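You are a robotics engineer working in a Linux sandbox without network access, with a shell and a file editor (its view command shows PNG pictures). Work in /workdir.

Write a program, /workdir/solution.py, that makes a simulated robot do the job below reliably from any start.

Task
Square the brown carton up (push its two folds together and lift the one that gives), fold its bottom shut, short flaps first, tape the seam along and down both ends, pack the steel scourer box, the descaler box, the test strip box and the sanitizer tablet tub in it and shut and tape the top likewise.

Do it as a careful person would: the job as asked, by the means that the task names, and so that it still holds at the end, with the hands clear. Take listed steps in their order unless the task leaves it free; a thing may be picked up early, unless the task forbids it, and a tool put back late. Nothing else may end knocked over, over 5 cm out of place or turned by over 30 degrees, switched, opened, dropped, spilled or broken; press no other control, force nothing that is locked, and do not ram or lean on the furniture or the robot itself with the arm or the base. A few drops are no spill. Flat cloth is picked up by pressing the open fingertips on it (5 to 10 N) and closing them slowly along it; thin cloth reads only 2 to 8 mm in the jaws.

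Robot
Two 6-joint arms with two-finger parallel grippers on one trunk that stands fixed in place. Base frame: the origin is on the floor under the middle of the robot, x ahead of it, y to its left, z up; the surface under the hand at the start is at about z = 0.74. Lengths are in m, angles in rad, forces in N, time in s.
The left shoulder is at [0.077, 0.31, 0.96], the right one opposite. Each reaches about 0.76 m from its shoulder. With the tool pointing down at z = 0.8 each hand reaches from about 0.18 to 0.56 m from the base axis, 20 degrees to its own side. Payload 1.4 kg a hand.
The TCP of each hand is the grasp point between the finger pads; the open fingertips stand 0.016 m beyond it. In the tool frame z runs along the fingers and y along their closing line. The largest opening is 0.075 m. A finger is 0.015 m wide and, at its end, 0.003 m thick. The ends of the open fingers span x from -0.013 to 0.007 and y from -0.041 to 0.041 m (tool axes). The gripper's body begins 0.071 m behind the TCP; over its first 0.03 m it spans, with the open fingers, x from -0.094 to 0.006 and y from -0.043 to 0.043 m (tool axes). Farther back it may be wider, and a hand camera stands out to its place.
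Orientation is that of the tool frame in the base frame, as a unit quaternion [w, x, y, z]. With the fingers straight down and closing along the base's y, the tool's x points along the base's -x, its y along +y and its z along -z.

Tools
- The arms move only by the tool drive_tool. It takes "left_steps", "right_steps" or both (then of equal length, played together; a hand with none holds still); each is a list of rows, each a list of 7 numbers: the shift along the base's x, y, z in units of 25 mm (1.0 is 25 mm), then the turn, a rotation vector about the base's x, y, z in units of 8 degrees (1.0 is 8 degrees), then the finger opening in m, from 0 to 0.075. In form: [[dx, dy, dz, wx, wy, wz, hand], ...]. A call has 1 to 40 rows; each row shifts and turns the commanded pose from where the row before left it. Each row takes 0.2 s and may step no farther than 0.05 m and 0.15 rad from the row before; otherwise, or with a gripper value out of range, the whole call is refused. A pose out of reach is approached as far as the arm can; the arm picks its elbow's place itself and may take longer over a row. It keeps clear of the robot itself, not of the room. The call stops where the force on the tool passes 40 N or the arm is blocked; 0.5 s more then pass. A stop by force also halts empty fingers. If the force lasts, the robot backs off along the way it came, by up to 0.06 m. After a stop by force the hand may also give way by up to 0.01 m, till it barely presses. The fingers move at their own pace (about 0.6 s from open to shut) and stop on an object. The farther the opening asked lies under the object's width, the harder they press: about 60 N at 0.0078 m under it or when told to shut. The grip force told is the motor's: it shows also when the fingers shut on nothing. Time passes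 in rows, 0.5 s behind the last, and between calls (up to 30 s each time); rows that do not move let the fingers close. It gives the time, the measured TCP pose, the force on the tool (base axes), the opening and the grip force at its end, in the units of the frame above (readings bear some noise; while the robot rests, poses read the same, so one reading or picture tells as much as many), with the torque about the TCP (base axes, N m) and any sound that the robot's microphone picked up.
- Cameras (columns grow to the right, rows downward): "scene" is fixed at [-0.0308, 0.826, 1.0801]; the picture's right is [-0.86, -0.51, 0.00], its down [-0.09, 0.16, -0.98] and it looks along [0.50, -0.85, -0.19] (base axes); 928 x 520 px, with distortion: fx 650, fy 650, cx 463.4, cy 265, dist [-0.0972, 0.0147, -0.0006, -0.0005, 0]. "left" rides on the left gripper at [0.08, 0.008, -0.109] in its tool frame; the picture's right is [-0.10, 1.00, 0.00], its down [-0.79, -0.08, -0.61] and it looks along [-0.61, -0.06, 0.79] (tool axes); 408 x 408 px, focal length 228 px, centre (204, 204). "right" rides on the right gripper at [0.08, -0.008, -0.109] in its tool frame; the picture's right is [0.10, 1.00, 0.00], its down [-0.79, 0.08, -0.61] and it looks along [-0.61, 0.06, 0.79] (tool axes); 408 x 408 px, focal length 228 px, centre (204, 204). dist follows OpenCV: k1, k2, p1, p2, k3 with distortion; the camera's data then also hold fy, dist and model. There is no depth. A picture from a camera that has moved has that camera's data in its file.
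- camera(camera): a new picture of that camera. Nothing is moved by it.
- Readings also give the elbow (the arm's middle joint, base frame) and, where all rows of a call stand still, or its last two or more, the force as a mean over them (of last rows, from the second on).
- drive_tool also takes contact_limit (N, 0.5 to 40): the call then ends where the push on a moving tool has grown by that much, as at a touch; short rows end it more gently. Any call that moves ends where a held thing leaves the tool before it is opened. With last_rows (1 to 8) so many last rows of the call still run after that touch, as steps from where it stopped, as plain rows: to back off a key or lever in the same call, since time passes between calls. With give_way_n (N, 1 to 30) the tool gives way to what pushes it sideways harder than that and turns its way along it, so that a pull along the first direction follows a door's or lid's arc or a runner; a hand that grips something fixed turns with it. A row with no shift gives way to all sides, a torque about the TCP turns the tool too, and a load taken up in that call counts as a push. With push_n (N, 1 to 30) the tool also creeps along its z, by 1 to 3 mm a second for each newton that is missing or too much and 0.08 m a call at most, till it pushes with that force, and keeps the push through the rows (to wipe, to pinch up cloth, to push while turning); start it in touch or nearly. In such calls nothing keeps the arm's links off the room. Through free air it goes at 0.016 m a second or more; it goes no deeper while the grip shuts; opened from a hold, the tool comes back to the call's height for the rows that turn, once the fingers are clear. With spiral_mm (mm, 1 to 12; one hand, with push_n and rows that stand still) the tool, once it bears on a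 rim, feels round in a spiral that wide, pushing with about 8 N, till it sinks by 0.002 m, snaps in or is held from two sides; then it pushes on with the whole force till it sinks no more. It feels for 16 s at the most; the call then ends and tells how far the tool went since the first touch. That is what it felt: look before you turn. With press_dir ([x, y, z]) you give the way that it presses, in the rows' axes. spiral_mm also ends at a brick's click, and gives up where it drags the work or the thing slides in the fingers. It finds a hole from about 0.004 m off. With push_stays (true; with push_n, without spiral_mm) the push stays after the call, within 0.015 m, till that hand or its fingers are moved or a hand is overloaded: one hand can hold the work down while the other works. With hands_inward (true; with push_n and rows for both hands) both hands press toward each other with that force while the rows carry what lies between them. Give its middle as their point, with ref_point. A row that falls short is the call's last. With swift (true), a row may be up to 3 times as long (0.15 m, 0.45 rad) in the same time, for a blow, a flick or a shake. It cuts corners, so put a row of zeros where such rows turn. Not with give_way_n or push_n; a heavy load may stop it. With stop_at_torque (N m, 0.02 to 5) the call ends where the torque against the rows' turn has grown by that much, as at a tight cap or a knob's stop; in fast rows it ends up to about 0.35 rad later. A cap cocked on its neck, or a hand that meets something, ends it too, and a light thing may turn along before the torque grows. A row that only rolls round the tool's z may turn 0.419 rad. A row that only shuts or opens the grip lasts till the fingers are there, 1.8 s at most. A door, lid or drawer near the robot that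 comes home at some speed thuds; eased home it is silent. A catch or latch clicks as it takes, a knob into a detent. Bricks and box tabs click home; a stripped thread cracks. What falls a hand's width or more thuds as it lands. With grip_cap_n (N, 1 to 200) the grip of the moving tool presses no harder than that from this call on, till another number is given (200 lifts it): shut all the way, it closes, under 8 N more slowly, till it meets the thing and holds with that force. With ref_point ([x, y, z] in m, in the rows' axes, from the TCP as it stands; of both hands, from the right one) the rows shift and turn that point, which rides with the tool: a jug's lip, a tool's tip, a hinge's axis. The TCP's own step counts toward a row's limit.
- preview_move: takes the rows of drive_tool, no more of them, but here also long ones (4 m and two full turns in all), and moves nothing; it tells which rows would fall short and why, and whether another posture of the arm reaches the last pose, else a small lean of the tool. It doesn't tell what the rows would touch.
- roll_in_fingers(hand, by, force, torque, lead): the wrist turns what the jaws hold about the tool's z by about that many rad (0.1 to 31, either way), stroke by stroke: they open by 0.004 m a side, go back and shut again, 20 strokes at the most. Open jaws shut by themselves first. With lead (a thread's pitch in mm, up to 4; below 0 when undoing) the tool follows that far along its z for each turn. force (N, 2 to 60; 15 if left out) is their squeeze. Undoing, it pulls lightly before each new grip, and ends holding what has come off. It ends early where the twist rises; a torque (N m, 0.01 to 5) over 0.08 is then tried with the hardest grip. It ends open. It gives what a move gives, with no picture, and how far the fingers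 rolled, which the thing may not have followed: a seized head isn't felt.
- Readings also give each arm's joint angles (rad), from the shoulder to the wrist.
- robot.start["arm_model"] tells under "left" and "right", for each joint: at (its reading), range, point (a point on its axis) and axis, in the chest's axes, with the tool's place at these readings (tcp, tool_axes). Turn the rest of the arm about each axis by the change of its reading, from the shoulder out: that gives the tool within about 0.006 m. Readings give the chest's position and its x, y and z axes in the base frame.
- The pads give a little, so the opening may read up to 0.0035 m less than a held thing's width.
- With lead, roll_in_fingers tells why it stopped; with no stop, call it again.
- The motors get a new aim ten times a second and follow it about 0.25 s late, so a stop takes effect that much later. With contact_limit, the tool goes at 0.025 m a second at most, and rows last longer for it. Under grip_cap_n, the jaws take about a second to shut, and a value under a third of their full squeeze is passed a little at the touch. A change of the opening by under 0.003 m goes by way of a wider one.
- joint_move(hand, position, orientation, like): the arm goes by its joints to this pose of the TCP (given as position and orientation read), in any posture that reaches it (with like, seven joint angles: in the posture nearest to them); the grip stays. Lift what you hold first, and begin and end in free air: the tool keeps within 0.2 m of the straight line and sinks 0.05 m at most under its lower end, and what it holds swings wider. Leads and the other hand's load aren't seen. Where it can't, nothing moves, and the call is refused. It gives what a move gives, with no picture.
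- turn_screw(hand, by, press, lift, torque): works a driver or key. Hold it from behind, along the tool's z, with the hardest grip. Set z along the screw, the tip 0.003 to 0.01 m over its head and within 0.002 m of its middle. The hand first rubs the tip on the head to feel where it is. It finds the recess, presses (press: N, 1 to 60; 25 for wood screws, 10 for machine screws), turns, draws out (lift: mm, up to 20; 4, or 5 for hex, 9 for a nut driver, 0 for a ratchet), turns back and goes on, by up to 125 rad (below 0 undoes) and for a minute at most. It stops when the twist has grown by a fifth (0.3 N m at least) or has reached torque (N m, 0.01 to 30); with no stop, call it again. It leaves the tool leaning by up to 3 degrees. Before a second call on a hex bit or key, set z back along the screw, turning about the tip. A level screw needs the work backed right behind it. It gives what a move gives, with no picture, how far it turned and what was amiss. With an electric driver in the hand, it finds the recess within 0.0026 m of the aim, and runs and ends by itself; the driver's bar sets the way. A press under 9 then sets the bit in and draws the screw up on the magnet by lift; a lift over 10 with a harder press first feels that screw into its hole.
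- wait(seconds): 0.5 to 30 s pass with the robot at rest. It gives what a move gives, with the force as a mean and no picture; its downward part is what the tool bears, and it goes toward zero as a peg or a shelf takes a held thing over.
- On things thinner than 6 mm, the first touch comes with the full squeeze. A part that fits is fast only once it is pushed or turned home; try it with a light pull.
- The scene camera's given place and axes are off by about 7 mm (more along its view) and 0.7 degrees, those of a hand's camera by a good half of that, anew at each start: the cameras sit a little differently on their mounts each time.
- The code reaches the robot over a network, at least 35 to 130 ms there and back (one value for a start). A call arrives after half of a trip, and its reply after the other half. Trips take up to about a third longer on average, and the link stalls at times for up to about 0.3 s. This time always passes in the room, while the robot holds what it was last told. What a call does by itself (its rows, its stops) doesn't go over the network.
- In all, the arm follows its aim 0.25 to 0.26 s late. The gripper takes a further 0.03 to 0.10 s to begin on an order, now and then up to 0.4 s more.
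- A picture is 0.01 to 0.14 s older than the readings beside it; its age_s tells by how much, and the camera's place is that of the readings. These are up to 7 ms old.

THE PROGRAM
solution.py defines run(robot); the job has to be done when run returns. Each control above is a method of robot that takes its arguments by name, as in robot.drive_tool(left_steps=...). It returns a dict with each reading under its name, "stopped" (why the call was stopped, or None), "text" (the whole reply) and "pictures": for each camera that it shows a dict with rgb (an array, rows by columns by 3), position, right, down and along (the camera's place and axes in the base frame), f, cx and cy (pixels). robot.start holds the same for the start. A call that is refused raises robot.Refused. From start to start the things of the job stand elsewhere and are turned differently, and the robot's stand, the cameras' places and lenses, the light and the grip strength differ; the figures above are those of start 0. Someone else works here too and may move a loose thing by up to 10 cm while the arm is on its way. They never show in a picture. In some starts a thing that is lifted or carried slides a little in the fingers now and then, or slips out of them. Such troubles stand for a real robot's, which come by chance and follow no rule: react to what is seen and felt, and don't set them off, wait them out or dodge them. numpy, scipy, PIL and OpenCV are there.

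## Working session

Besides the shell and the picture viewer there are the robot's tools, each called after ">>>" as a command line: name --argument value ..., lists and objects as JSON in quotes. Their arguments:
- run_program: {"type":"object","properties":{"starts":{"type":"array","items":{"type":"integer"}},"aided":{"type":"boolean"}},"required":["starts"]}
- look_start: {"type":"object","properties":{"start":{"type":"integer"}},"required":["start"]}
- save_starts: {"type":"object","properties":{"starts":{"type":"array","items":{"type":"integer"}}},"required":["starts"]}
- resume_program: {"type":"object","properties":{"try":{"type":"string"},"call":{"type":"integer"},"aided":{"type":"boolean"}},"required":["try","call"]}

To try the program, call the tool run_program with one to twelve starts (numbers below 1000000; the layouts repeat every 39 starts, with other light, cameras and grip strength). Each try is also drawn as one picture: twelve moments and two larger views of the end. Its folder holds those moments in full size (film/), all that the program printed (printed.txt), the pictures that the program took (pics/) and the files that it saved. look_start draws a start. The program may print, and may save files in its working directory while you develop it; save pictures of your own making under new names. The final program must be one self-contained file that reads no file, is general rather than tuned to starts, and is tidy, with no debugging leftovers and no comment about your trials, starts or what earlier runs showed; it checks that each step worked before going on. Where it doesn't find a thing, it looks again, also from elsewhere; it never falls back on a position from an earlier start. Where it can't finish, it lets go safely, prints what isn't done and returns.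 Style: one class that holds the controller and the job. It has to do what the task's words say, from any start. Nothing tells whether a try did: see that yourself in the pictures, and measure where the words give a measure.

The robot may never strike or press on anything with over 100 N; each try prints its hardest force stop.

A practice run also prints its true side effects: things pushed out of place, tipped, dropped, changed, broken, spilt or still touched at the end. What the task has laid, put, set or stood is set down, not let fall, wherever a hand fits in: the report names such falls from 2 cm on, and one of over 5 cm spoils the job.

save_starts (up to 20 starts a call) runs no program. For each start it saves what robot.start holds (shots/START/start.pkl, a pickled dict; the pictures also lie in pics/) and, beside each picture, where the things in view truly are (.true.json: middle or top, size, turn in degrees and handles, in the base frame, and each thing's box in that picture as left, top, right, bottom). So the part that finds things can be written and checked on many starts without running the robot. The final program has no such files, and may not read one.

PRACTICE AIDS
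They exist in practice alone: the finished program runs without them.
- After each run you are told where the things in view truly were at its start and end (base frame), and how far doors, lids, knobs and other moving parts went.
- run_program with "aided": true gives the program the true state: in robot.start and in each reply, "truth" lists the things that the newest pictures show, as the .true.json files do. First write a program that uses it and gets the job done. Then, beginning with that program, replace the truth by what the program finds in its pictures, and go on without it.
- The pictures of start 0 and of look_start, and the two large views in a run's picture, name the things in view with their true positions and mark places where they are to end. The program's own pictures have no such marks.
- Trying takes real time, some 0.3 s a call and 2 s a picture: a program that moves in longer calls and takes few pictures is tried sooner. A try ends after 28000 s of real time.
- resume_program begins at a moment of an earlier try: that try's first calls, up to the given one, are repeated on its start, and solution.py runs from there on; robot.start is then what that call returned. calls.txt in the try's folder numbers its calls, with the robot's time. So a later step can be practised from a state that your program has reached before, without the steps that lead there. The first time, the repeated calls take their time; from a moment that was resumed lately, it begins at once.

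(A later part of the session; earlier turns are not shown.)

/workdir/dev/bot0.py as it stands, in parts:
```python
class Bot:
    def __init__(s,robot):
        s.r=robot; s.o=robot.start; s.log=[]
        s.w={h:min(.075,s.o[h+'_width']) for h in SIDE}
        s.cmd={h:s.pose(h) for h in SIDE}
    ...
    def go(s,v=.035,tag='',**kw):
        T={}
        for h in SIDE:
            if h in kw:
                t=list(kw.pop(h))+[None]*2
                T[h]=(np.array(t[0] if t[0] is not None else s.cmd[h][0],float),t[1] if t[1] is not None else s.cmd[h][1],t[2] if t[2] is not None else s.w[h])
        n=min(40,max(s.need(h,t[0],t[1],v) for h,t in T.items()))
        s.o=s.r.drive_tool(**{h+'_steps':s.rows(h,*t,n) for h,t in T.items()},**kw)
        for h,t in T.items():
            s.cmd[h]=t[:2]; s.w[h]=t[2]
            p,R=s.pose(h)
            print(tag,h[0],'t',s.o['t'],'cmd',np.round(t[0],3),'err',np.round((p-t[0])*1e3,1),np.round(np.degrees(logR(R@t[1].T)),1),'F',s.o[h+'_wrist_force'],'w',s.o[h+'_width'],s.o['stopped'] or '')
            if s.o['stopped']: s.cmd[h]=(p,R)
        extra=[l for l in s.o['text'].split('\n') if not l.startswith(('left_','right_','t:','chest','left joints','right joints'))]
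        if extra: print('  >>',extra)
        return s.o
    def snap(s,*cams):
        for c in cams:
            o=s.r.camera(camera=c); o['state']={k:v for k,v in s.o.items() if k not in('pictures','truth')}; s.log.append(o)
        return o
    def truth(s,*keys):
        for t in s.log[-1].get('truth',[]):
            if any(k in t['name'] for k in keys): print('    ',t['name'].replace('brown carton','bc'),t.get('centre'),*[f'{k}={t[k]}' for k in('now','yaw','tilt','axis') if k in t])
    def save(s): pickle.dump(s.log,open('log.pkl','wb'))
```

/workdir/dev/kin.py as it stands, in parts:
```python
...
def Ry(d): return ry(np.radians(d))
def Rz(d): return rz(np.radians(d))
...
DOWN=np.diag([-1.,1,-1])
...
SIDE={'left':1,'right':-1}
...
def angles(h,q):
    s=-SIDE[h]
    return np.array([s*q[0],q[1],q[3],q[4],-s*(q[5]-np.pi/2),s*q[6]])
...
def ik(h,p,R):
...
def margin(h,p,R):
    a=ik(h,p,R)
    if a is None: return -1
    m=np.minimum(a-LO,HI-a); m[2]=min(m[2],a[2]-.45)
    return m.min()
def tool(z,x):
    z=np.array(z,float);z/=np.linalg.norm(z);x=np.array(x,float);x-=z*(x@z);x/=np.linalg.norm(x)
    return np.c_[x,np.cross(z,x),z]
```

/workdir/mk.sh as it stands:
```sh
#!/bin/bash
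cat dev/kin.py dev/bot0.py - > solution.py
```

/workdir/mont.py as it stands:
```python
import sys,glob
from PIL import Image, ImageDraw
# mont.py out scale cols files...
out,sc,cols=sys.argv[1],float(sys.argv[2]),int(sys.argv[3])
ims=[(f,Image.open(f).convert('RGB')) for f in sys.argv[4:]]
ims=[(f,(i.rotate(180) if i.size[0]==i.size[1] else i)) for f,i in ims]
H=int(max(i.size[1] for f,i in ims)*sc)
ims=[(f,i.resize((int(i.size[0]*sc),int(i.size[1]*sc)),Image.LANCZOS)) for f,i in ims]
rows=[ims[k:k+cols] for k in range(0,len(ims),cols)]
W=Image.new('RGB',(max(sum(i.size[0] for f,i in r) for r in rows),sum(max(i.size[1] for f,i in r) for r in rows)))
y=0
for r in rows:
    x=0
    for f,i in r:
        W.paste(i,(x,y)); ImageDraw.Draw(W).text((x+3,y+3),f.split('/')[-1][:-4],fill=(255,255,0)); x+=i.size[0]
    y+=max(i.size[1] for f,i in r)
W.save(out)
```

>>> run_program --starts '[8]' --aided true

```text
start 8: the program ran to its end; ended at 22 s after 20 calls; force stops 0; side effects: none; picture: runs/005_start8/film.png
truly, at the start (base frame, m): brown carton middle [0.39, -0.165, 0.742], turned -90.0 degrees; steel scourer box middle [0.263, 0.018, 0.762], turned 106.0 degrees; brown carton inside top [0.34, -0.165, 0.828], turned -90.0 degrees; descaler box middle [0.454, 0.034, 0.758], turned -130.0 degrees; test strip box middle [0.321, 0.119, 0.753], turned -21.0 degrees; sanitizer tablet tub middle [0.557, 0.027, 0.762], turned -147.0 degrees; brown carton front bottom flap middle [0.291, -0.165, 0.742], turned to 0.0 degrees (shut 90.0, open 0.0); brown carton left bottom flap middle [0.295, -0.13, 0.749], turned to 0.0 degrees (shut 90.0, open 0.0); brown carton back bottom flap middle [0.291, -0.335, 0.752], turned to 0.0 degrees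 (shut 90.0, open 0.0); brown carton left wall middle [0.39, -0.13, 0.749], turned to 2.0 degrees (shut 90.0, open 0.0); brown carton back wall middle [0.39, -0.335, 0.752], turned to 178.0 degrees (shut 90.0, open 0.0); brown carton front top flap middle [0.489, -0.165, 0.742], turned to 0.0 degrees (shut 90.0, open 0.0); brown carton left top flap middle [0.485, -0.13, 0.749], turned to 0.0 degrees (shut 90.0, open 0.0); brown carton back top flap middle [0.489, -0.335, 0.752], turned to 0.0 degrees (shut 90.0, open 0.0); blue tea towel middle [0.382, 0.302, 0.764], its own corners [[0.32, 0.398, 0.742], [0.338, 0.267, 0.741], [0.362, 0.2, 0.742], [0.518, 0.381, 0.742]], 27% lying open; red tape gun middle [0.399, -0.54, 0.769], turned 0.0 degrees
truly, at the end (base frame, m): brown carton middle [0.39, -0.165, 0.742], turned -90.0 degrees; steel scourer box middle [0.263, 0.018, 0.762], turned 106.0 degrees; brown carton inside top [0.34, -0.165, 0.828], turned -90.0 degrees; descaler box middle [0.454, 0.034, 0.758], turned -130.0 degrees; test strip box middle [0.321, 0.119, 0.753], turned -21.0 degrees; sanitizer tablet tub middle [0.557, 0.027, 0.762], turned -147.0 degrees; brown carton back bottom flap middle [0.291, -0.335, 0.752], turned to 0.0 degrees (shut 90.0, open 0.0); brown carton front bottom flap middle [0.291, -0.165, 0.742], turned to 0.0 degrees (shut 90.0, open 0.0); brown carton left bottom flap middle [0.295, -0.13, 0.749], turned to 0.0 degrees (shut 90.0, open 0.0); brown carton back wall middle [0.39, -0.335, 0.752], turned to 178.0 degrees (shut 90.0, open 0.0); brown carton left wall middle [0.39, -0.13, 0.749], turned to 2.0 degrees (shut 90.0, open 0.0); brown carton back top flap middle [0.489, -0.335, 0.752], turned to 0.0 degrees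 (shut 90.0, open 0.0); brown carton front top flap middle [0.489, -0.165, 0.742], turned to 0.0 degrees (shut 90.0, open 0.0); brown carton left top flap middle [0.485, -0.13, 0.749], turned to 0.0 degrees (shut 90.0, open 0.0); blue tea towel middle [0.382, 0.302, 0.764], its own corners [[0.32, 0.398, 0.742], [0.338, 0.267, 0.741], [0.362, 0.2, 0.742], [0.518, 0.381, 0.742]], 27% lying open; red tape gun middle [0.399, -0.54, 0.769], turned 0.0 degrees
truly, parts that move: brown carton front bottom flap turns from 90 (shut) to 0 (open) degrees: 0 at the start, 0 to 0 on the way, 0 at the end; brown carton left bottom flap turns from 90 (shut) to 0 (open) degrees: 0 at the start, 0 to 0 on the way, 0 at the end; brown carton back bottom flap turns from 90 (shut) to 0 (open) degrees: 0 at the start, 0 to 0 on the way, 0 at the end; brown carton left wall turns from 90 (shut) to 0 (open) degrees: 2 at the start, 2 to 2 on the way, 2 at the end; brown carton back wall turns from 90 (shut) to 0 (open) degrees: 178 at the start, 178 to 178 on the way, 178 at the end; brown carton front top flap turns from 90 (shut) to 0 (open) degrees: 0 at the start, 0 to 0 on the way, 0 at the end; brown carton left top flap turns from 90 (shut) to 0 (open) degrees: 0 at the start, 0 to 0 on the way, 0 at the end; brown carton back top flap turns from 90 (shut) to 0 (open) degrees: 0 at the start, 0 to 0 on the way, 0 at the end
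 r t 2.4 cmd [ 0.38 -0.5   0.95] err [0.  0.1 1.6] [-0.5 -1.  -1.1] F [-4.3, 2.4, -1.1] w 0.0749 
every row is in reach
 r t 3.6 cmd [ 0.4  -0.54  0.86] err [ 4.2  4.  -2.3] [ 0.2 -1.4 -0.5] F [-4.8, 3.9, -1.0] w 0.0749 
!! limit right 1 3 -0.14843674530801332 [-0.4928  1.2781  0.3797  1.6844 -0.1066 -0.482 ]
 r t 4.4 cmd [ 0.48 -0.54  0.83] err [-52.4  -6.6  20.9] [-1.5 -6.9 -0. ] F [-9.0, 4.3, -2.7] w 0.0749 
  >> ['right hand out of reach, approached as far as the arm can: row 1 (row 1: joint 4 at its end (1 is at the shoulder); short by 0.011 m and 0.017 rad)']
!! limit right 1 14 -1 None
 r t 7.8 cmd [ 0.48 -0.52  0.83] err [-66.5   5.4  15.7] [-1.1  2.1  2.5] F [5.2, -2.5, -0.6] w 0.0749 
 r t 9.3 cmd [ 0.52 -0.55  0.83] err [-71.3   4.3   9.2] [-1.1  4.  -1.7] F [4.3, -3.6, -1.3] w 0.0749 
!! limit right 8 14 -1 None
 r t 12.7 cmd [ 0.48 -0.55  0.85] err [-59.9  -0.6  23.9] [-0.1 -3.8 -2.1] F [3.5, -1.3, 1.5] w 0.0749 
!! limit right 1 11 -1 None
 r t 15.5 cmd [ 0.48 -0.57  0.83] err [-68.7   3.5  12.7] [ 3.2  1.1 -1.7] F [5.4, -2.1, -0.9] w 0.0749 
 r t 16.9 cmd [ 0.52 -0.55  0.83] err [-73.9   4.2  10.9] [2.9 3.  1.7] F [3.3, -2.1, -2.3] w 0.0749 
 r t 18.5 cmd [ 0.38 -0.56  0.85] err [-56.   -1.2  18.9] [ 2.8 -2.  -0.5] F [3.0, -2.7, -0.5] w 0.0749 
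 r t 21.4 cmd [ 0.35 -0.25  0.98] err [-63.4  -1.1  14.5] [ 0.7 -1.7  2.7] F [-0.3, 0.2, -1.2] w 0.0749
```

```bash
cd /workdir; python3 mont.py tmp/a.png 1.2 4 $(ls runs/005_start8/pics/*right.png | tail -n +2)
```

```text
(no output)
```

View /workdir/tmp/a.png

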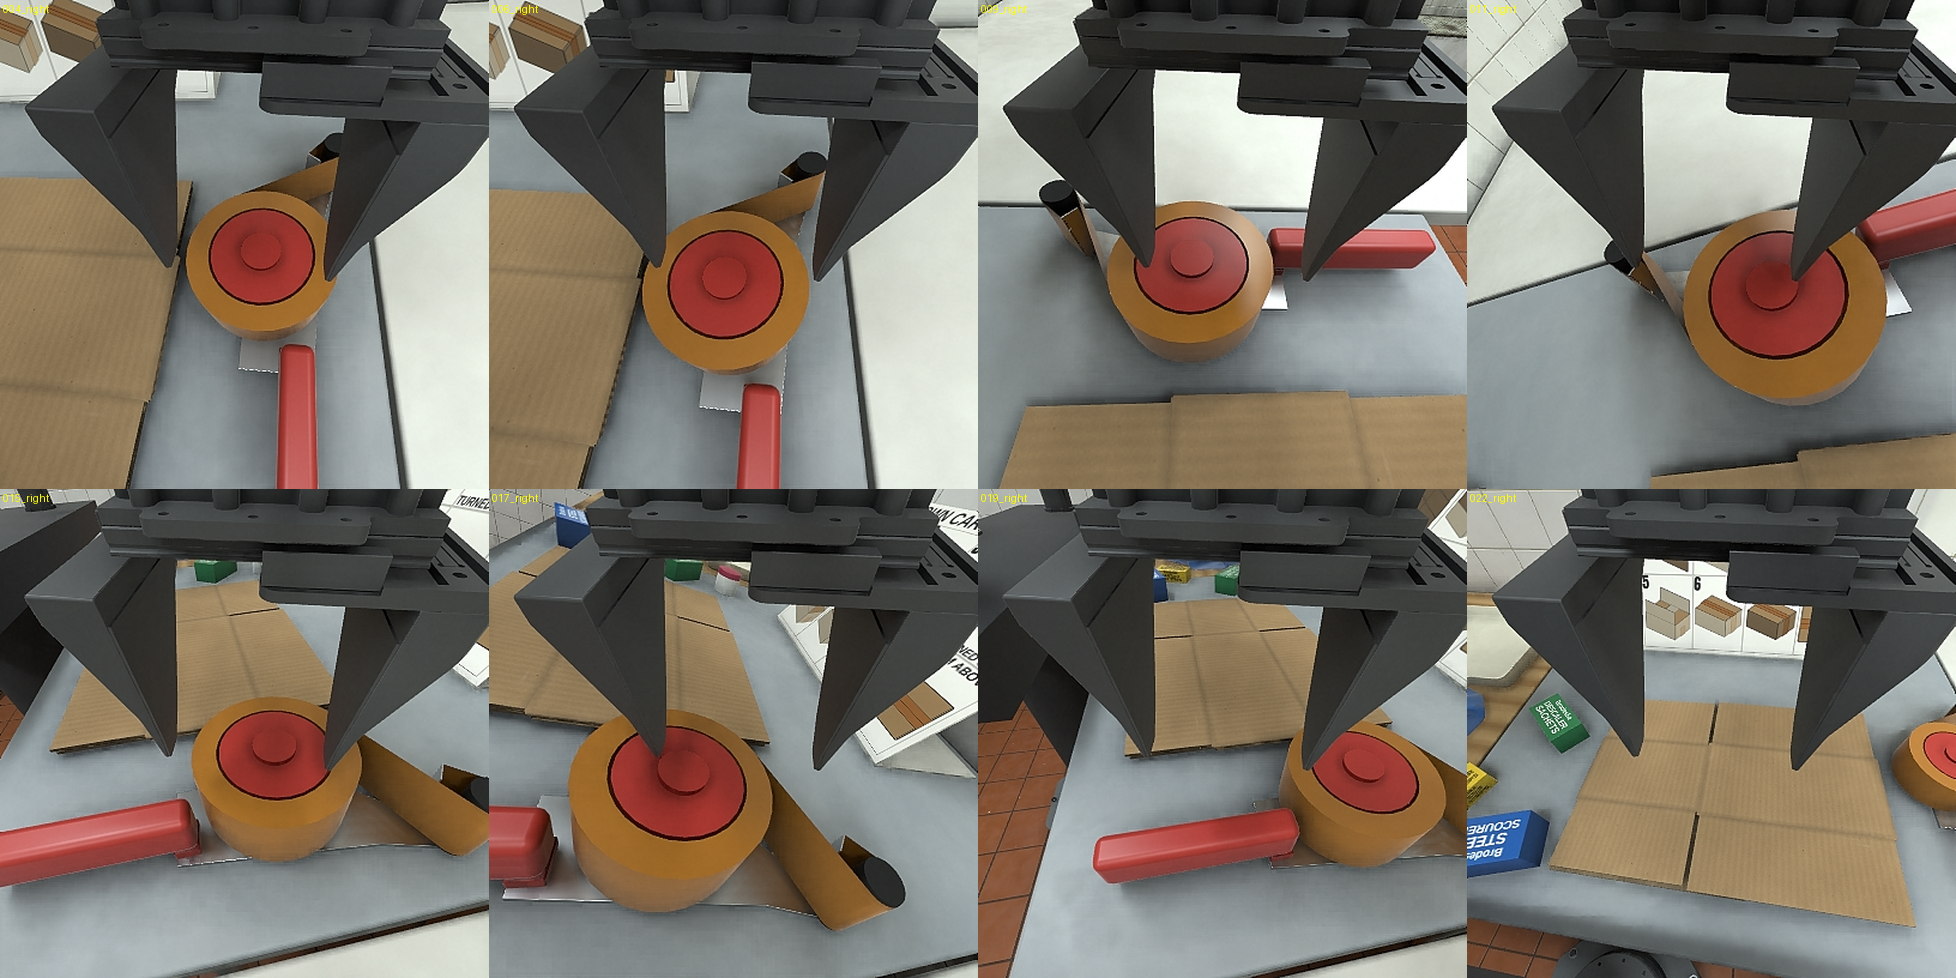

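```bash
cd /workdir; cat >> dev/bot0.py <<'E'
def campose(h,c,target,up):
    """tool pose that puts the hand camera at c, with the target in the free upper part of the picture"""
    c=np.array(c,float); d=np.array(target)-c; d/=np.linalg.norm(d)
    Rc=tool(d,up)
    R=Rc@Ry(25)
    return c-R@np.array([.08,.008*SIDE[h],-.109]),R
E
./mk.sh <<'E'
def run(robot):
    b=Bot(robot)
    b.go(right=([.38,-.5,.95],DOWN))
    b.go(right=([.55,-.56,.88],Ry(-30)@DOWN))
    b.go(right=([.63,-.58,.81],Ry(-42)@DOWN)); b.snap('right')
    b.go(right=([.60,-.57,.84],Ry(-42)@Rz(-60)@DOWN))
    b.go(right=([.58,-.56,.81],Ry(-42)@Rz(-110)@DOWN)); b.snap('right')
    b.go(right=([.58,-.60,.81],Ry(-42)@Rz(-110)@DOWN)); b.snap('right')
    b.go(right=([.58,-.55,.85],Ry(-42)@DOWN))
    b.go(right=([.58,-.54,.81],Ry(-42)@Rz(80)@DOWN)); b.snap('right')
    b.save()
E
python3 - <<'E'
import sys; sys.path.insert(0,'dev')
from kin import *
for p,R in [([.55,-.56,.88],Ry(-30)@DOWN),([.63,-.58,.81],Ry(-42)@DOWN),([.60,-.57,.84],Ry(-42)@Rz(-60)@DOWN),([.58,-.56,.81],Ry(-42)@Rz(-110)@DOWN),([.58,-.60,.81],Ry(-42)@Rz(-110)@DOWN),([.58,-.54,.81],Ry(-42)@Rz(80)@DOWN)]:
    print(margin('right',p,R),ik('right',p,R),p+R@[.08,0,-.109])
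E
```

```text
0.46953138859291693 [-0.5288  0.921   0.9195  0.8386  0.255  -0.4685] [ 0.4262 -0.56    0.9344]
0.2312778450147001 [-0.5179  1.2333  0.6813  0.5631  0.3376 -0.4005] [ 0.4976 -0.58    0.8375]
0.5056202763585194 [-0.6055  1.06    0.9556  0.4887  0.3907  0.5721] [ 0.4973 -0.5007  0.8942]
0.6521534042110866 [-0.6486  0.9671  1.3681  0.1841  0.4161  1.4068] [ 0.5274 -0.4848  0.9093]
0.7071011337925825 [-0.7095  1.0701  1.1577  0.3145  0.451   1.3519] [ 0.5274 -0.5248  0.9093]
0.3236719702221602 [-0.4431  0.7945  1.6477  0.0165  0.291  -1.7353] [ 0.4967 -0.6188  0.8817]
```

>>> run_program --starts '[8]'

```text
start 8: the program ran to its end; ended at 18 s after 12 calls; force stops 0; side effects: none; picture: runs/006_start8/film.png
truly, at the start (base frame, m): brown carton middle [0.39, -0.165, 0.742], turned -90.0 degrees; steel scourer box middle [0.263, 0.018, 0.762], turned 106.0 degrees; brown carton inside top [0.34, -0.165, 0.828], turned -90.0 degrees; descaler box middle [0.454, 0.034, 0.758], turned -130.0 degrees; test strip box middle [0.321, 0.119, 0.753], turned -21.0 degrees; sanitizer tablet tub middle [0.557, 0.027, 0.762], turned -147.0 degrees; brown carton front bottom flap middle [0.291, -0.165, 0.742], turned to 0.0 degrees (shut 90.0, open 0.0); brown carton left bottom flap middle [0.295, -0.13, 0.749], turned to 0.0 degrees (shut 90.0, open 0.0); brown carton back bottom flap middle [0.291, -0.335, 0.752], turned to 0.0 degrees (shut 90.0, open 0.0); brown carton left wall middle [0.39, -0.13, 0.749], turned to 2.0 degrees (shut 90.0, open 0.0); brown carton back wall middle [0.39, -0.335, 0.752], turned to 178.0 degrees (shut 90.0, open 0.0); brown carton front top flap middle [0.489, -0.165, 0.742], turned to 0.0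 degrees (shut 90.0, open 0.0); brown carton left top flap middle [0.485, -0.13, 0.749], turned to 0.0 degrees (shut 90.0, open 0.0); brown carton back top flap middle [0.489, -0.335, 0.752], turned to 0.0 degrees (shut 90.0, open 0.0); blue tea towel middle [0.382, 0.302, 0.764], its own corners [[0.32, 0.398, 0.742], [0.338, 0.267, 0.741], [0.362, 0.2, 0.742], [0.518, 0.381, 0.742]], 27% lying open; red tape gun middle [0.399, -0.54, 0.769], turned 0.0 degrees
truly, at the end (base frame, m): brown carton middle [0.39, -0.165, 0.742], turned -90.0 degrees; steel scourer box middle [0.263, 0.018, 0.762], turned 106.0 degrees; brown carton inside top [0.34, -0.165, 0.828], turned -90.0 degrees; descaler box middle [0.454, 0.034, 0.758], turned -130.0 degrees; test strip box middle [0.321, 0.119, 0.753], turned -21.0 degrees; sanitizer tablet tub middle [0.557, 0.027, 0.762], turned -147.0 degrees; red tape gun middle [0.4, -0.543, 0.769], turned -5.0 degrees; brown carton back top flap middle [0.489, -0.335, 0.752], turned to 0.0 degrees (shut 90.0, open 0.0); brown carton back wall middle [0.39, -0.335, 0.752], turned to 178.0 degrees (shut 90.0, open 0.0); brown carton left bottom flap middle [0.295, -0.13, 0.749], turned to 0.0 degrees (shut 90.0, open 0.0); brown carton left wall middle [0.39, -0.13, 0.749], turned to 2.0 degrees (shut 90.0, open 0.0); brown carton front bottom flap middle [0.291, -0.165, 0.742], turned to 0.0 degrees (shut 90.0, open 0.0); carton leaflet middle [0.769, -0.245, 0.873], turned -90.0 degrees; brown carton back bottom flap middle [0.291, -0.335, 0.752], turned to 0.0 degrees (shut 90.0, open 0.0); blue tea towel middle [0.382, 0.302, 0.764], its own corners [[0.32, 0.398, 0.742], [0.338, 0.267, 0.741], [0.362, 0.2, 0.742], [0.518, 0.381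, 0.742]], 27% lying open; brown carton left top flap middle [0.485, -0.13, 0.749], turned to 0.0 degrees (shut 90.0, open 0.0)
truly, parts that move: brown carton front bottom flap turns from 90 (shut) to 0 (open) degrees: 0 at the start, 0 to 0 on the way, 0 at the end; brown carton left bottom flap turns from 90 (shut) to 0 (open) degrees: 0 at the start, 0 to 0 on the way, 0 at the end; brown carton back bottom flap turns from 90 (shut) to 0 (open) degrees: 0 at the start, 0 to 0 on the way, 0 at the end; brown carton left wall turns from 90 (shut) to 0 (open) degrees: 2 at the start, 2 to 2 on the way, 2 at the end; brown carton back wall turns from 90 (shut) to 0 (open) degrees: 178 at the start, 178 to 178 on the way, 178 at the end; brown carton front top flap turns from 90 (shut) to 0 (open) degrees: 0 at the start, 0 to 0 on the way, 0 at the end; brown carton left top flap turns from 90 (shut) to 0 (open) degrees: 0 at the start, 0 to 0 on the way, 0 at the end; brown carton back top flap turns from 90 (shut) to 0 (open) degrees: 0 at the start, 0 to 0 on the way, 0 at the end
 r t 2.4 cmd [ 0.38 -0.5   0.95] err [0.  0.1 1.6] [-0.5 -1.  -1.1] F [-4.3, 2.4, -1.1] w 0.0749 
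 r t 4.2 cmd [ 0.55 -0.56  0.88] err [-9.8  4.4  1.9] [-0.4  1.9  0.6] F [-5.0, 4.4, -0.7] w 0.0749 
 r t 5.5 cmd [ 0.63 -0.58  0.81] err [-10.2   1.3  -2.1] [-0.1  2.2 -0. ] F [-7.7, 4.1, 0.5] w 0.0749 
 r t 8.0 cmd [ 0.6  -0.57  0.84] err [ -3.7   3.7 -18.9] [-0.5  2.3  1.3] F [7.5, -5.1, -1.2] w 0.0749 
 r t 10.1 cmd [ 0.58 -0.56  0.81] err [10.1 -0.6 11.5] [-1.8 -2.4  1.5] F [4.5, -4.1, 3.3] w 0.0746 
 r t 11.2 cmd [ 0.58 -0.6   0.81] err [ 5.2 -4.  16.1] [-1.6 -2.  -1. ] F [-4.4, 4.0, 2.6] w 0.0749 
 r t 14.8 cmd [ 0.58 -0.55  0.85] err [ -4.6   2.4 -14. ] [ 2.8  1.5 -1.3] F [5.1, -2.9, -1.5] w 0.0749 
 r t 17.5 cmd [ 0.58 -0.54  0.81] err [ -3.1   0.8 -11.3] [ 2.4  1.  -1.3] F [4.5, -3.0, -0.2] w 0.0749
```

```bash
cd /workdir; cat > last.sh <<'E'
#!/bin/bash
ls -d runs/*/ | sort -t/ -k2 -n | tail -${1:-1} | head -1 | sed 's:/$::'
E
chmod +x last.sh; python3 mont.py tmp/a.png 2 2 $(ls $(./last.sh)/pics/*right.png | tail -n +2)
```

```text
(no output)
```

View /workdir/tmp/a.png

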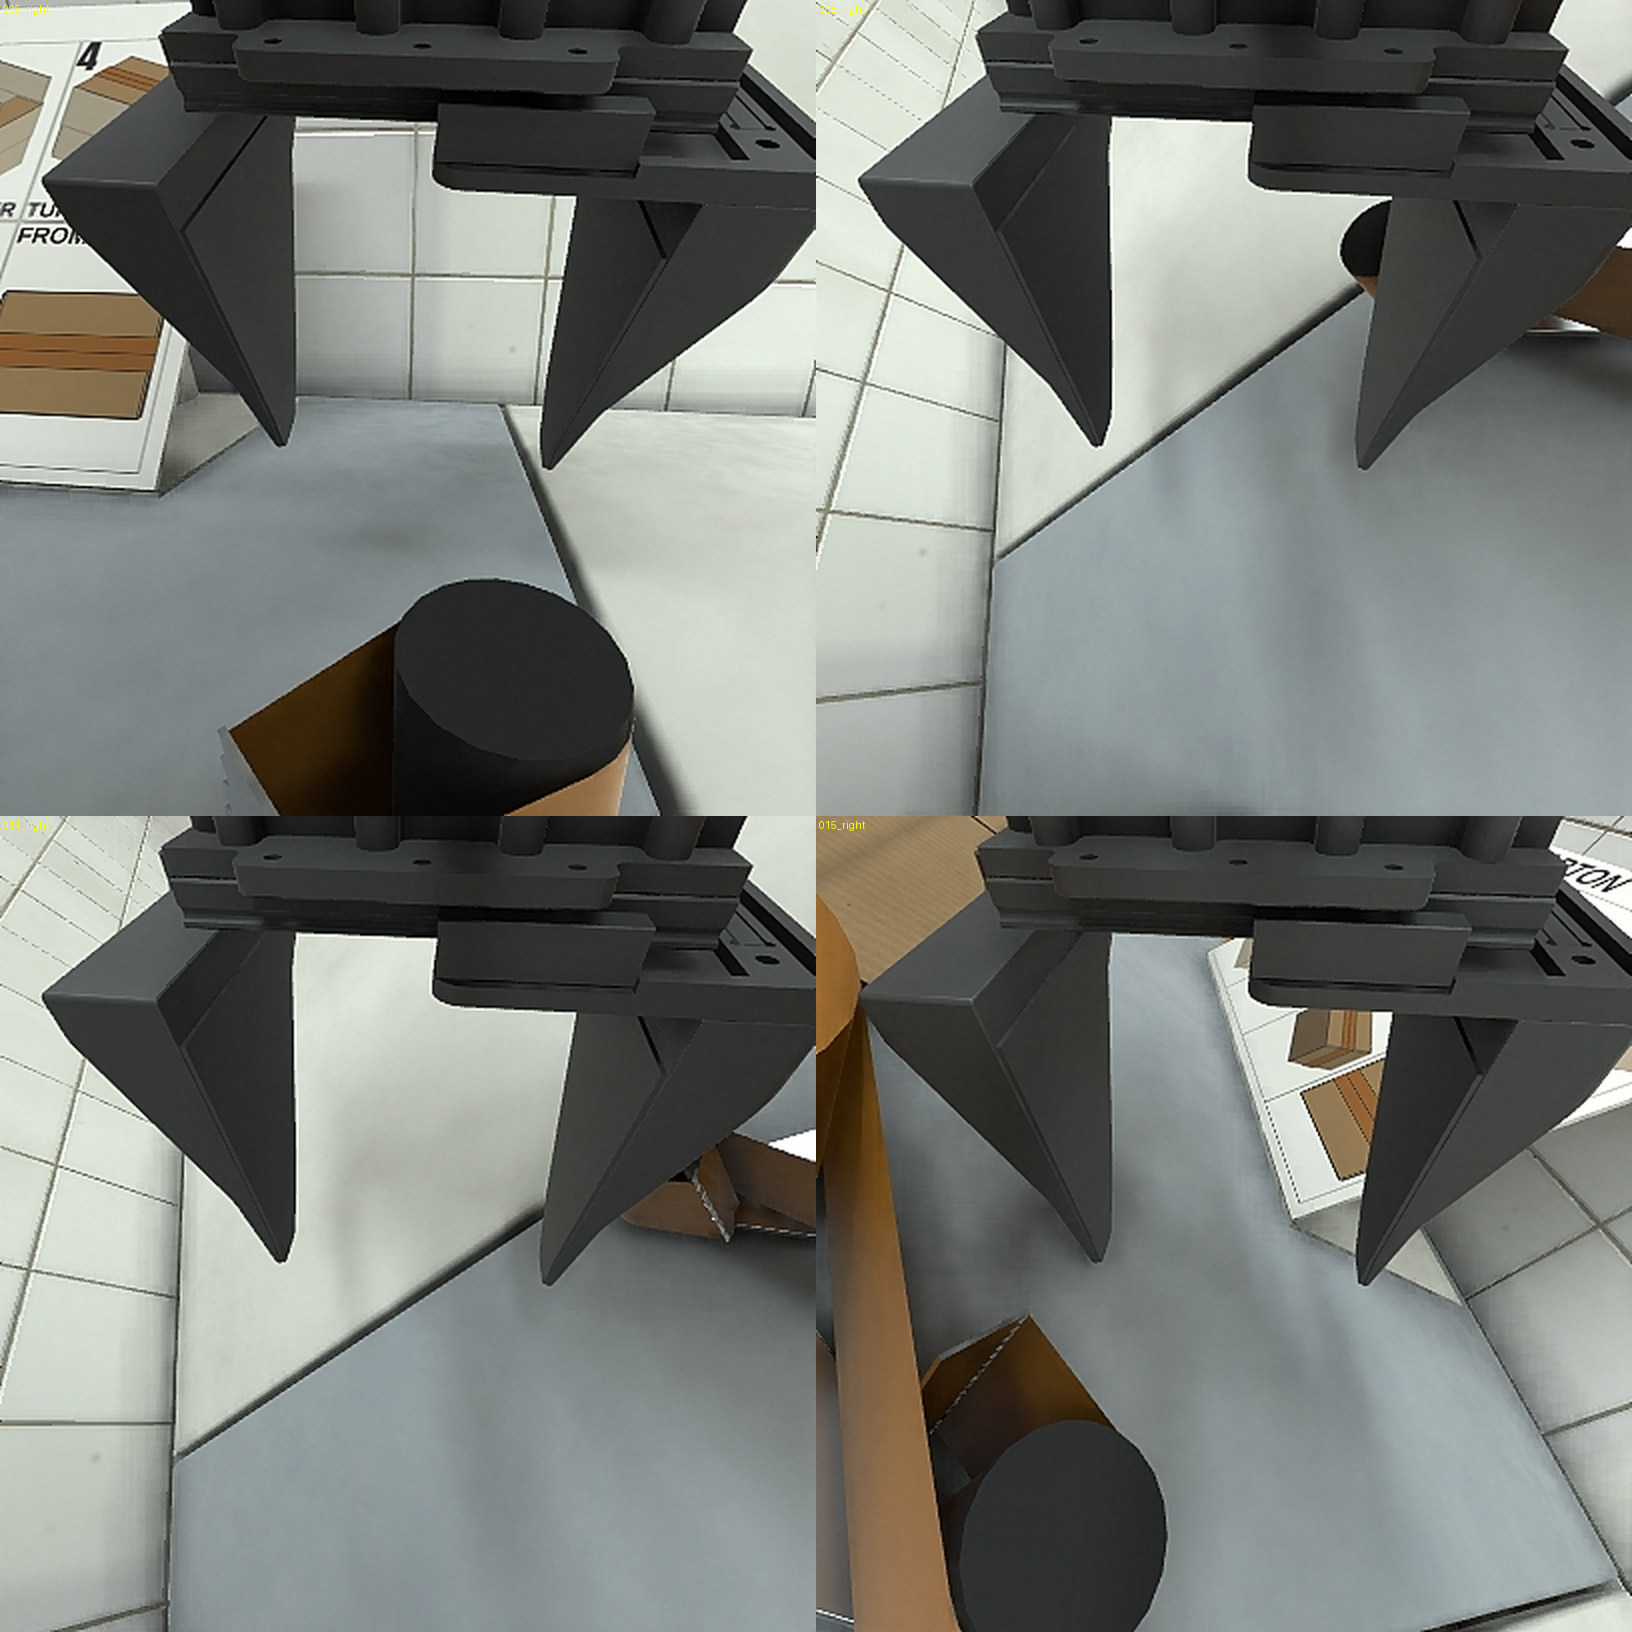

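```bash
cd /workdir; cat > dev/vis0.py <<'E'
import json,numpy as np,cv2
from PIL import Image
def load(f):
    c=json.load(open(f[:-4]+'.json')); c={k:(np.array(v) if isinstance(v,list) else v) for k,v in c.items()}
    c['rgb']=np.array(Image.open(f).convert('RGB')); return c
def camR(c): return np.c_[c['right'],c['down'],c['along']]
def proj(c,P):
    Q=(np.asarray(P)-c['position'])@camR(c); x=Q[...,0]/Q[...,2]; y=Q[...,1]/Q[...,2]
    if 'dist' in c:
        k1,k2,p1,p2,k3=c['dist']; r=x*x+y*y; g=1+k1*r+k2*r*r+k3*r**3
        x,y=x*g+2*p1*x*y+p2*(r+2*x*x),y*g+p1*(r+2*y*y)+2*p2*x*y
    return np.stack([c['cx']+c['f']*x,c['cy']+c.get('fy',c['f'])*y],-1)
def ortho(c,z,x0,x1,y0,y1,res,grid=.05):
    X,Y=np.meshgrid(np.arange(x1,x0,-res),np.arange(y1,y0,-res),indexing='ij')
    uv=proj(c,np.stack([X,Y,0*X+z],-1)).astype(np.float32)
    im=cv2.remap(c['rgb'],uv[...,0],uv[...,1],cv2.INTER_CUBIC)
    if grid:
        for x in np.arange(np.ceil(x0/grid)*grid,x1,grid):
            r=int(round((x1-x)/res)); im[r:r+1,::3]=(0,255,255); cv2.putText(im,f'{x:.2f}',(0,r),0,.35,(0,255,255))
        for y in np.arange(np.ceil(y0/grid)*grid,y1,grid):
            r=int(round((y1-y)/res)); im[::3,r:r+1]=(0,255,255); cv2.putText(im,f'{y:.2f}',(r,10),0,.35,(0,255,255))
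    return im
E
./mk.sh <<'E'
def run(robot):
    b=Bot(robot)
    b.go(right=([.38,-.5,.95],DOWN))
    b.go(right=([.45,-.55,.90],Ry(-10)@Rz(-90)@DOWN))
    b.go(right=([.52,-.60,.87],Ry(-25)@Rz(-100)@DOWN)); b.snap('right')
    b.go(right=([.58,-.61,.87],Ry(-35)@Rz(-100)@DOWN)); b.snap('right')
    b.go(right=([.61,-.63,.85],Ry(-42)@Rz(-110)@DOWN)); b.snap('right')
    b.go(right=([.55,-.55,.88],Ry(-35)@DOWN))
    b.go(right=([.61,-.56,.86],Ry(-38)@DOWN)); b.snap('right')
    b.go(right=([.59,-.52,.86],Ry(-35)@Rz(70)@DOWN)); b.snap('right')
    b.go(right=([.50,-.48,.88],Ry(-15)@Rz(70)@DOWN)); b.snap('right')
    b.save()
E
```

```text
(no output)
```

>>> run_program --starts '[3]' --aided true

```text
start 3: the program ran to its end; ended at 18 s after 15 calls; force stops 0; side effects: none; picture: runs/007_start3/film.png
truly, at the start (base frame, m): brown carton middle [0.34, -0.165, 0.742], turned -90.0 degrees; steel scourer box middle [0.192, 0.04, 0.762], turned 178.0 degrees; brown carton inside top [0.29, -0.165, 0.828], turned -90.0 degrees; descaler box middle [0.37, 0.012, 0.758], turned 173.0 degrees; test strip box middle [0.31, 0.125, 0.753], turned -51.0 degrees; sanitizer tablet tub middle [0.525, 0.105, 0.762], turned -16.0 degrees; brown carton back wall middle [0.34, -0.335, 0.752], turned to 178.0 degrees (shut 90.0, open 0.0); blue tea towel middle [0.332, 0.302, 0.764], its own corners [[0.27, 0.398, 0.742], [0.288, 0.267, 0.741], [0.312, 0.2, 0.742], [0.468, 0.381, 0.742]], 27% lying open; brown carton back bottom flap middle [0.241, -0.335, 0.752], turned to 0.0 degrees (shut 90.0, open 0.0); brown carton left wall middle [0.34, -0.13, 0.749], turned to 2.0 degrees (shut 90.0, open 0.0); brown carton front bottom flap middle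 [0.241, -0.165, 0.742], turned to 0.0 degrees (shut 90.0, open 0.0); brown carton left bottom flap middle [0.245, -0.13, 0.749], turned to 0.0 degrees (shut 90.0, open 0.0); brown carton back top flap middle [0.439, -0.335, 0.752], turned to 0.0 degrees (shut 90.0, open 0.0); brown carton front top flap middle [0.439, -0.165, 0.742], turned to 0.0 degrees (shut 90.0, open 0.0); brown carton left top flap middle [0.435, -0.13, 0.749], turned to 0.0 degrees (shut 90.0, open 0.0); red tape gun middle [0.349, -0.54, 0.769], turned 0.0 degrees
truly, at the end (base frame, m): brown carton middle [0.34, -0.165, 0.742], turned -90.0 degrees; steel scourer box middle [0.192, 0.04, 0.762], turned 178.0 degrees; brown carton inside top [0.29, -0.165, 0.828], turned -90.0 degrees; descaler box middle [0.37, 0.012, 0.758], turned 173.0 degrees; test strip box middle [0.31, 0.125, 0.753], turned -51.0 degrees; sanitizer tablet tub middle [0.525, 0.105, 0.762], turned -16.0 degrees; brown carton right top flap middle [0.435, -0.37, 0.745], turned to -0.0 degrees (shut 90.0, open 0.0); red tape gun middle [0.349, -0.54, 0.769], turned 0.0 degrees; brown carton back top flap middle [0.439, -0.335, 0.752], turned to 0.0 degrees (shut 90.0, open 0.0); brown carton right wall middle [0.34, -0.37, 0.745], turned to 2.0 degrees (shut 90.0, open 0.0); blue tea towel middle [0.332, 0.302, 0.764], its own corners [[0.27, 0.398, 0.742], [0.288, 0.267, 0.741], [0.312, 0.2, 0.742], [0.468, 0.381, 0.742]], 27% lying open; brown carton back wall middle [0.34, -0.335, 0.752], turned to 178.0 degrees (shut 90.0, open 0.0); carton leaflet middle [0.719, -0.245, 0.873], turned -90.0 degrees; brown carton back bottom flap middle [0.241, -0.335, 0.752], turned to 0.0 degrees (shut 90.0, open 0.0); brown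 carton front top flap middle [0.439, -0.165, 0.742], turned to 0.0 degrees (shut 90.0, open 0.0); brown carton left top flap middle [0.435, -0.13, 0.749], turned to 0.0 degrees (shut 90.0, open 0.0)
truly, parts that move: brown carton back wall turns from 90 (shut) to 0 (open) degrees: 178 at the start, 178 to 178 on the way, 178 at the end; brown carton back bottom flap turns from 90 (shut) to 0 (open) degrees: 0 at the start, 0 to 0 on the way, 0 at the end; brown carton left wall turns from 90 (shut) to 0 (open) degrees: 2 at the start, 2 to 2 on the way, 2 at the end; brown carton front bottom flap turns from 90 (shut) to 0 (open) degrees: 0 at the start, 0 to 0 on the way, 0 at the end; brown carton left bottom flap turns from 90 (shut) to 0 (open) degrees: 0 at the start, 0 to 0 on the way, 0 at the end; brown carton back top flap turns from 90 (shut) to 0 (open) degrees: 0 at the start, 0 to 0 on the way, 0 at the end; brown carton front top flap turns from 90 (shut) to 0 (open) degrees: 0 at the start, 0 to 0 on the way, 0 at the end; brown carton left top flap turns from 90 (shut) to 0 (open) degrees: 0 at the start, 0 to 0 on the way, 0 at the end
 r t 2.2 cmd [ 0.38 -0.5   0.95] err [2.4 1.6 1. ] [-0.6 -1.1 -1.3] F [-4.8, 1.9, -2.4] w 0.0751 
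 r t 5.4 cmd [ 0.45 -0.55  0.9 ] err [-1.4  1.9  7.3] [-0.9  0.   2.1] F [0.0, -0.6, 1.0] w 0.0751 
 r t 6.6 cmd [ 0.52 -0.6   0.87] err [-6.8  5.9  0.7] [-0.8  2.1  1.1] F [-4.9, 5.2, -2.3] w 0.0751 
 r t 7.7 cmd [ 0.58 -0.61  0.87] err [-7.8  0.6  0.2] [-0.7  1.7 -0. ] F [-6.7, 5.7, -1.5] w 0.0751 
 r t 8.9 cmd [ 0.61 -0.63  0.85] err [-3.9  5.4 -0.8] [-0.6  1.6  0.8] F [-6.7, 6.9, 0.1] w 0.0751 
 r t 12.6 cmd [ 0.55 -0.55  0.88] err [ -1.7   4.1 -12.7] [ 2.6  1.4 -1.5] F [6.3, -4.4, 0.5] w 0.0751 
 r t 13.6 cmd [ 0.61 -0.56  0.86] err [ 2.6 -2.8  5.2] [-0.8 -1.5  0.6] F [-5.8, 3.4, -1.5] w 0.0751 
 r t 16.2 cmd [ 0.59 -0.52  0.86] err [ -3.8   1.5 -16.4] [ 2.5  1.9 -1.5] F [5.2, -2.0, -0.5] w 0.0751 
 r t 17.6 cmd [ 0.5  -0.48  0.88] err [11.9 -1.9 -5.7] [ 0.5 -1.9 -0.1] F [5.4, -2.7, 0.5] w 0.0751
```

```bash
cd /workdir; python3 - $(ls $(./last.sh)/pics/*right.png | tail -n +2) <<'E'
import sys; sys.path.insert(0,'dev')
from vis0 import *
ims=[ortho(load(f),.795,.28,.56,-.64,-.46,.0005) for f in sys.argv[1:]]
Image.fromarray(np.vstack([np.hstack(ims[:3]),np.hstack(ims[3:6])])).save('tmp/a.png')
E
```

```text
(no output)
```

View /workdir/tmp/a.png

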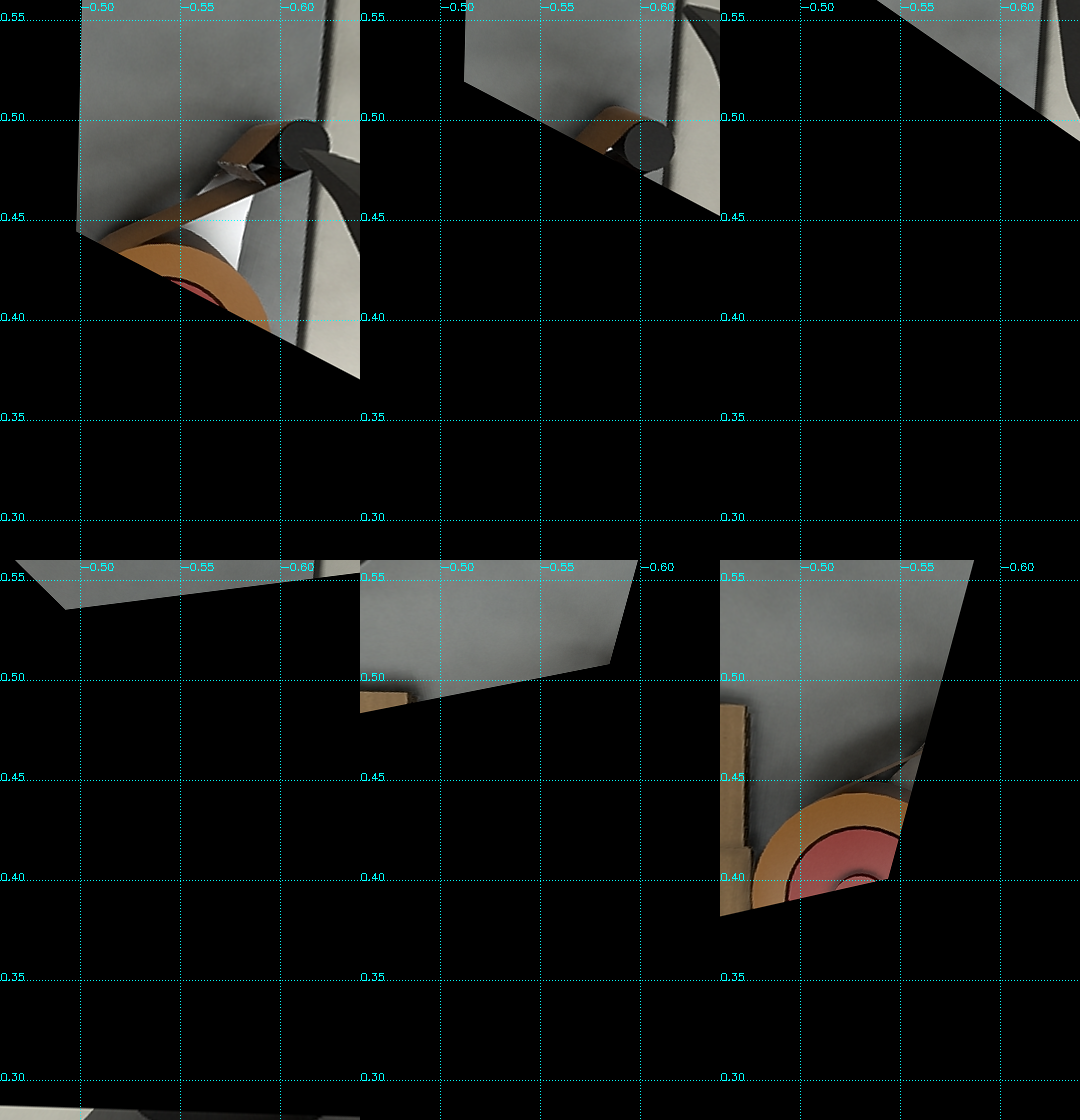

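```bash
cd /workdir; python3 - runs/005_start8/pics/00[469]_right.png <<'E'
import sys; sys.path.insert(0,'dev')
from vis0 import *
ims=[ortho(load(f),.795,.23,.58,-.64,-.46,.0004) for f in sys.argv[1:]]
a=ortho(load(sorted(__import__('glob').glob('runs/007_start3/pics/*right.png'))[1]),.795,.43,.52,-.64,-.55,.0002,.01)
b=ortho(load(sorted(__import__('glob').glob('runs/006_start8/pics/*right.png'))[1]),.795,.48,.57,-.64,-.55,.0002,.01)
h=ims[0].shape[0]
c=np.vstack([a,b])[:h]
Image.fromarray(np.hstack(ims+[c])).save('tmp/a.png')
E
```

```text
(no output)
```

View /workdir/tmp/a.png

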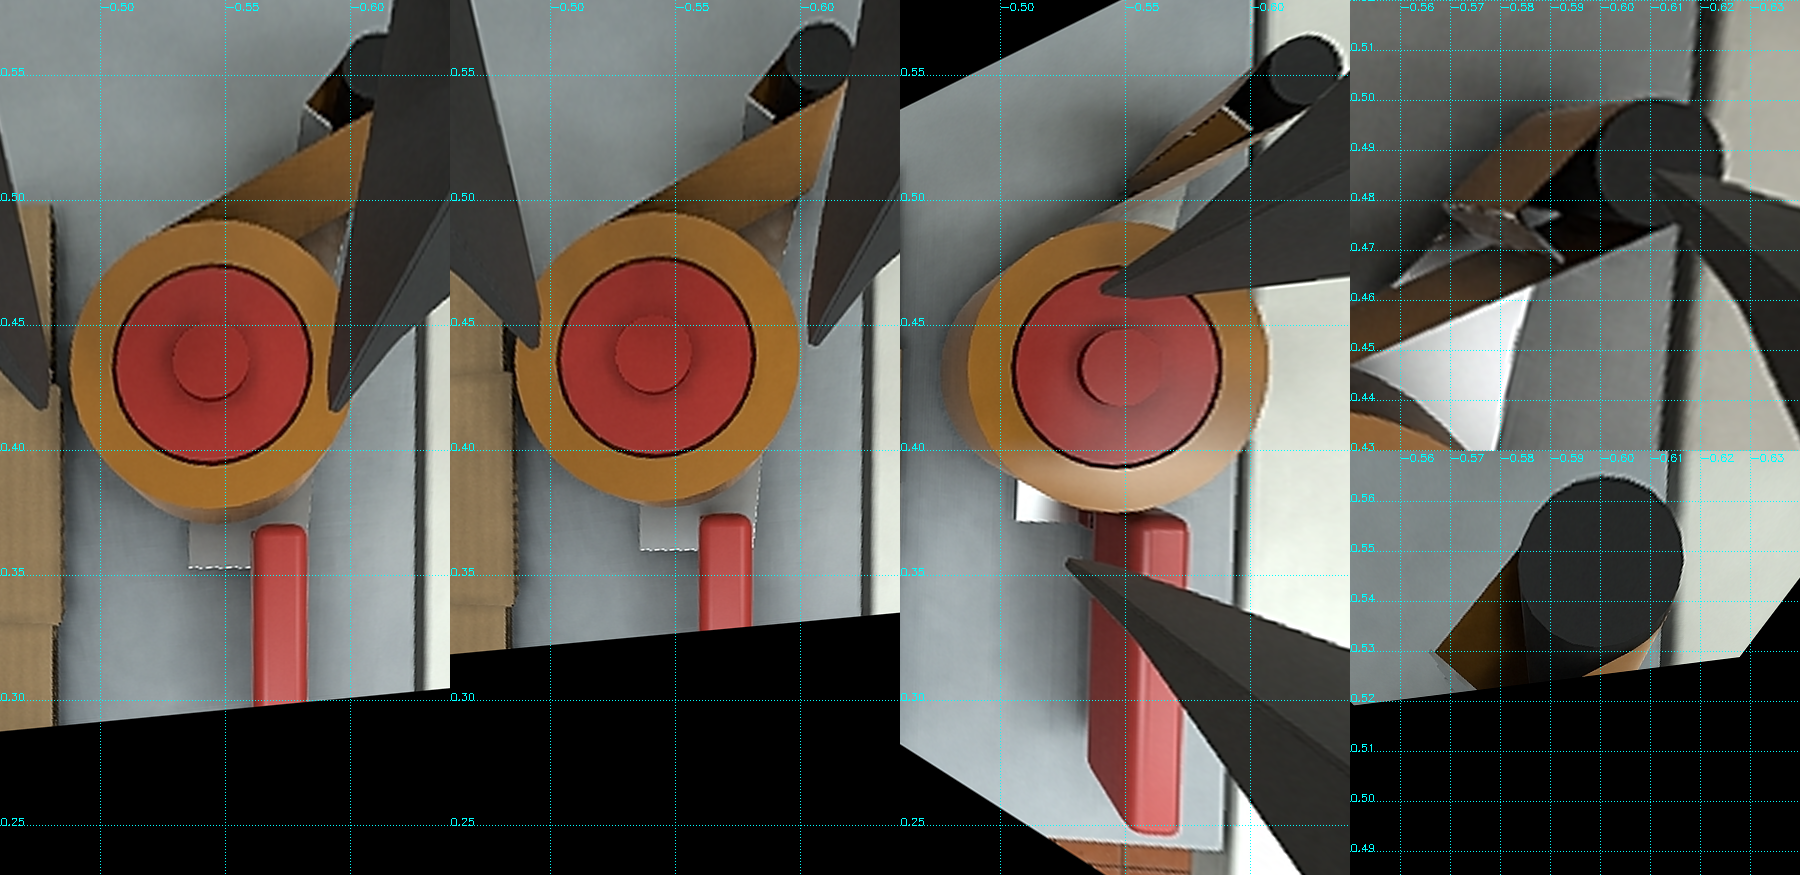

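```bash
cd /workdir; python3 - <<'E'
s=open('dev/bot0.py').read()
s=s.replace("""            if s.o['stopped']: s.cmd""","""            a=ik(h,*t[:2]); am=angles(h,s.o[h+'_joint angles'])
            if a is not None and s.jl: print('      dq',np.round(np.degrees(am-s.last[h]),0),'eq',np.round(np.degrees(am-a),1))
            s.last[h]=am
            if s.o['stopped']: s.cmd""")
s=s.replace("s.log=[]\n","s.log=[]; s.jl=False; s.last={h:angles(h,s.o[h+'_joint angles']) for h in SIDE}\n")
open('dev/bot0.py','w').write(s)
E
./mk.sh <<'E'
def run(robot):
    b=Bot(robot); b.jl=True
    RL=Rz(90)@DOWN; RR=Rz(-90)@DOWN
    b.go(right=([.33,-.48,.86],RR,0),left=([.36,-.02,.90],Rz(60)@DOWN,0)); b.snap('left','right')
    b.go(right=([.34,-.475,.78],RR,0),left=([.36,-.025,.78],Rz(60)@DOWN,0)); b.snap('left','right')
    b.go(right=([.34,-.475,.74],RR,0),left=([.36,-.025,.74],Rz(60)@DOWN,0),v=.01); b.snap('left','right')
    b.go(right=([.34,-.45,.745],RR,0),left=([.36,-.04,.745],Rz(60)@DOWN,0),v=.005); b.snap('left','right'); b.truth('wall')
    b.go(right=([.34,-.43,.748],RR,0),v=.005); b.snap('left','right'); b.truth('wall')
    b.go(right=([.34,-.41,.75],RR,0),v=.005); b.snap('left','right','scene'); b.truth('wall')
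    b.save()
E
```

```text
(no output)
```

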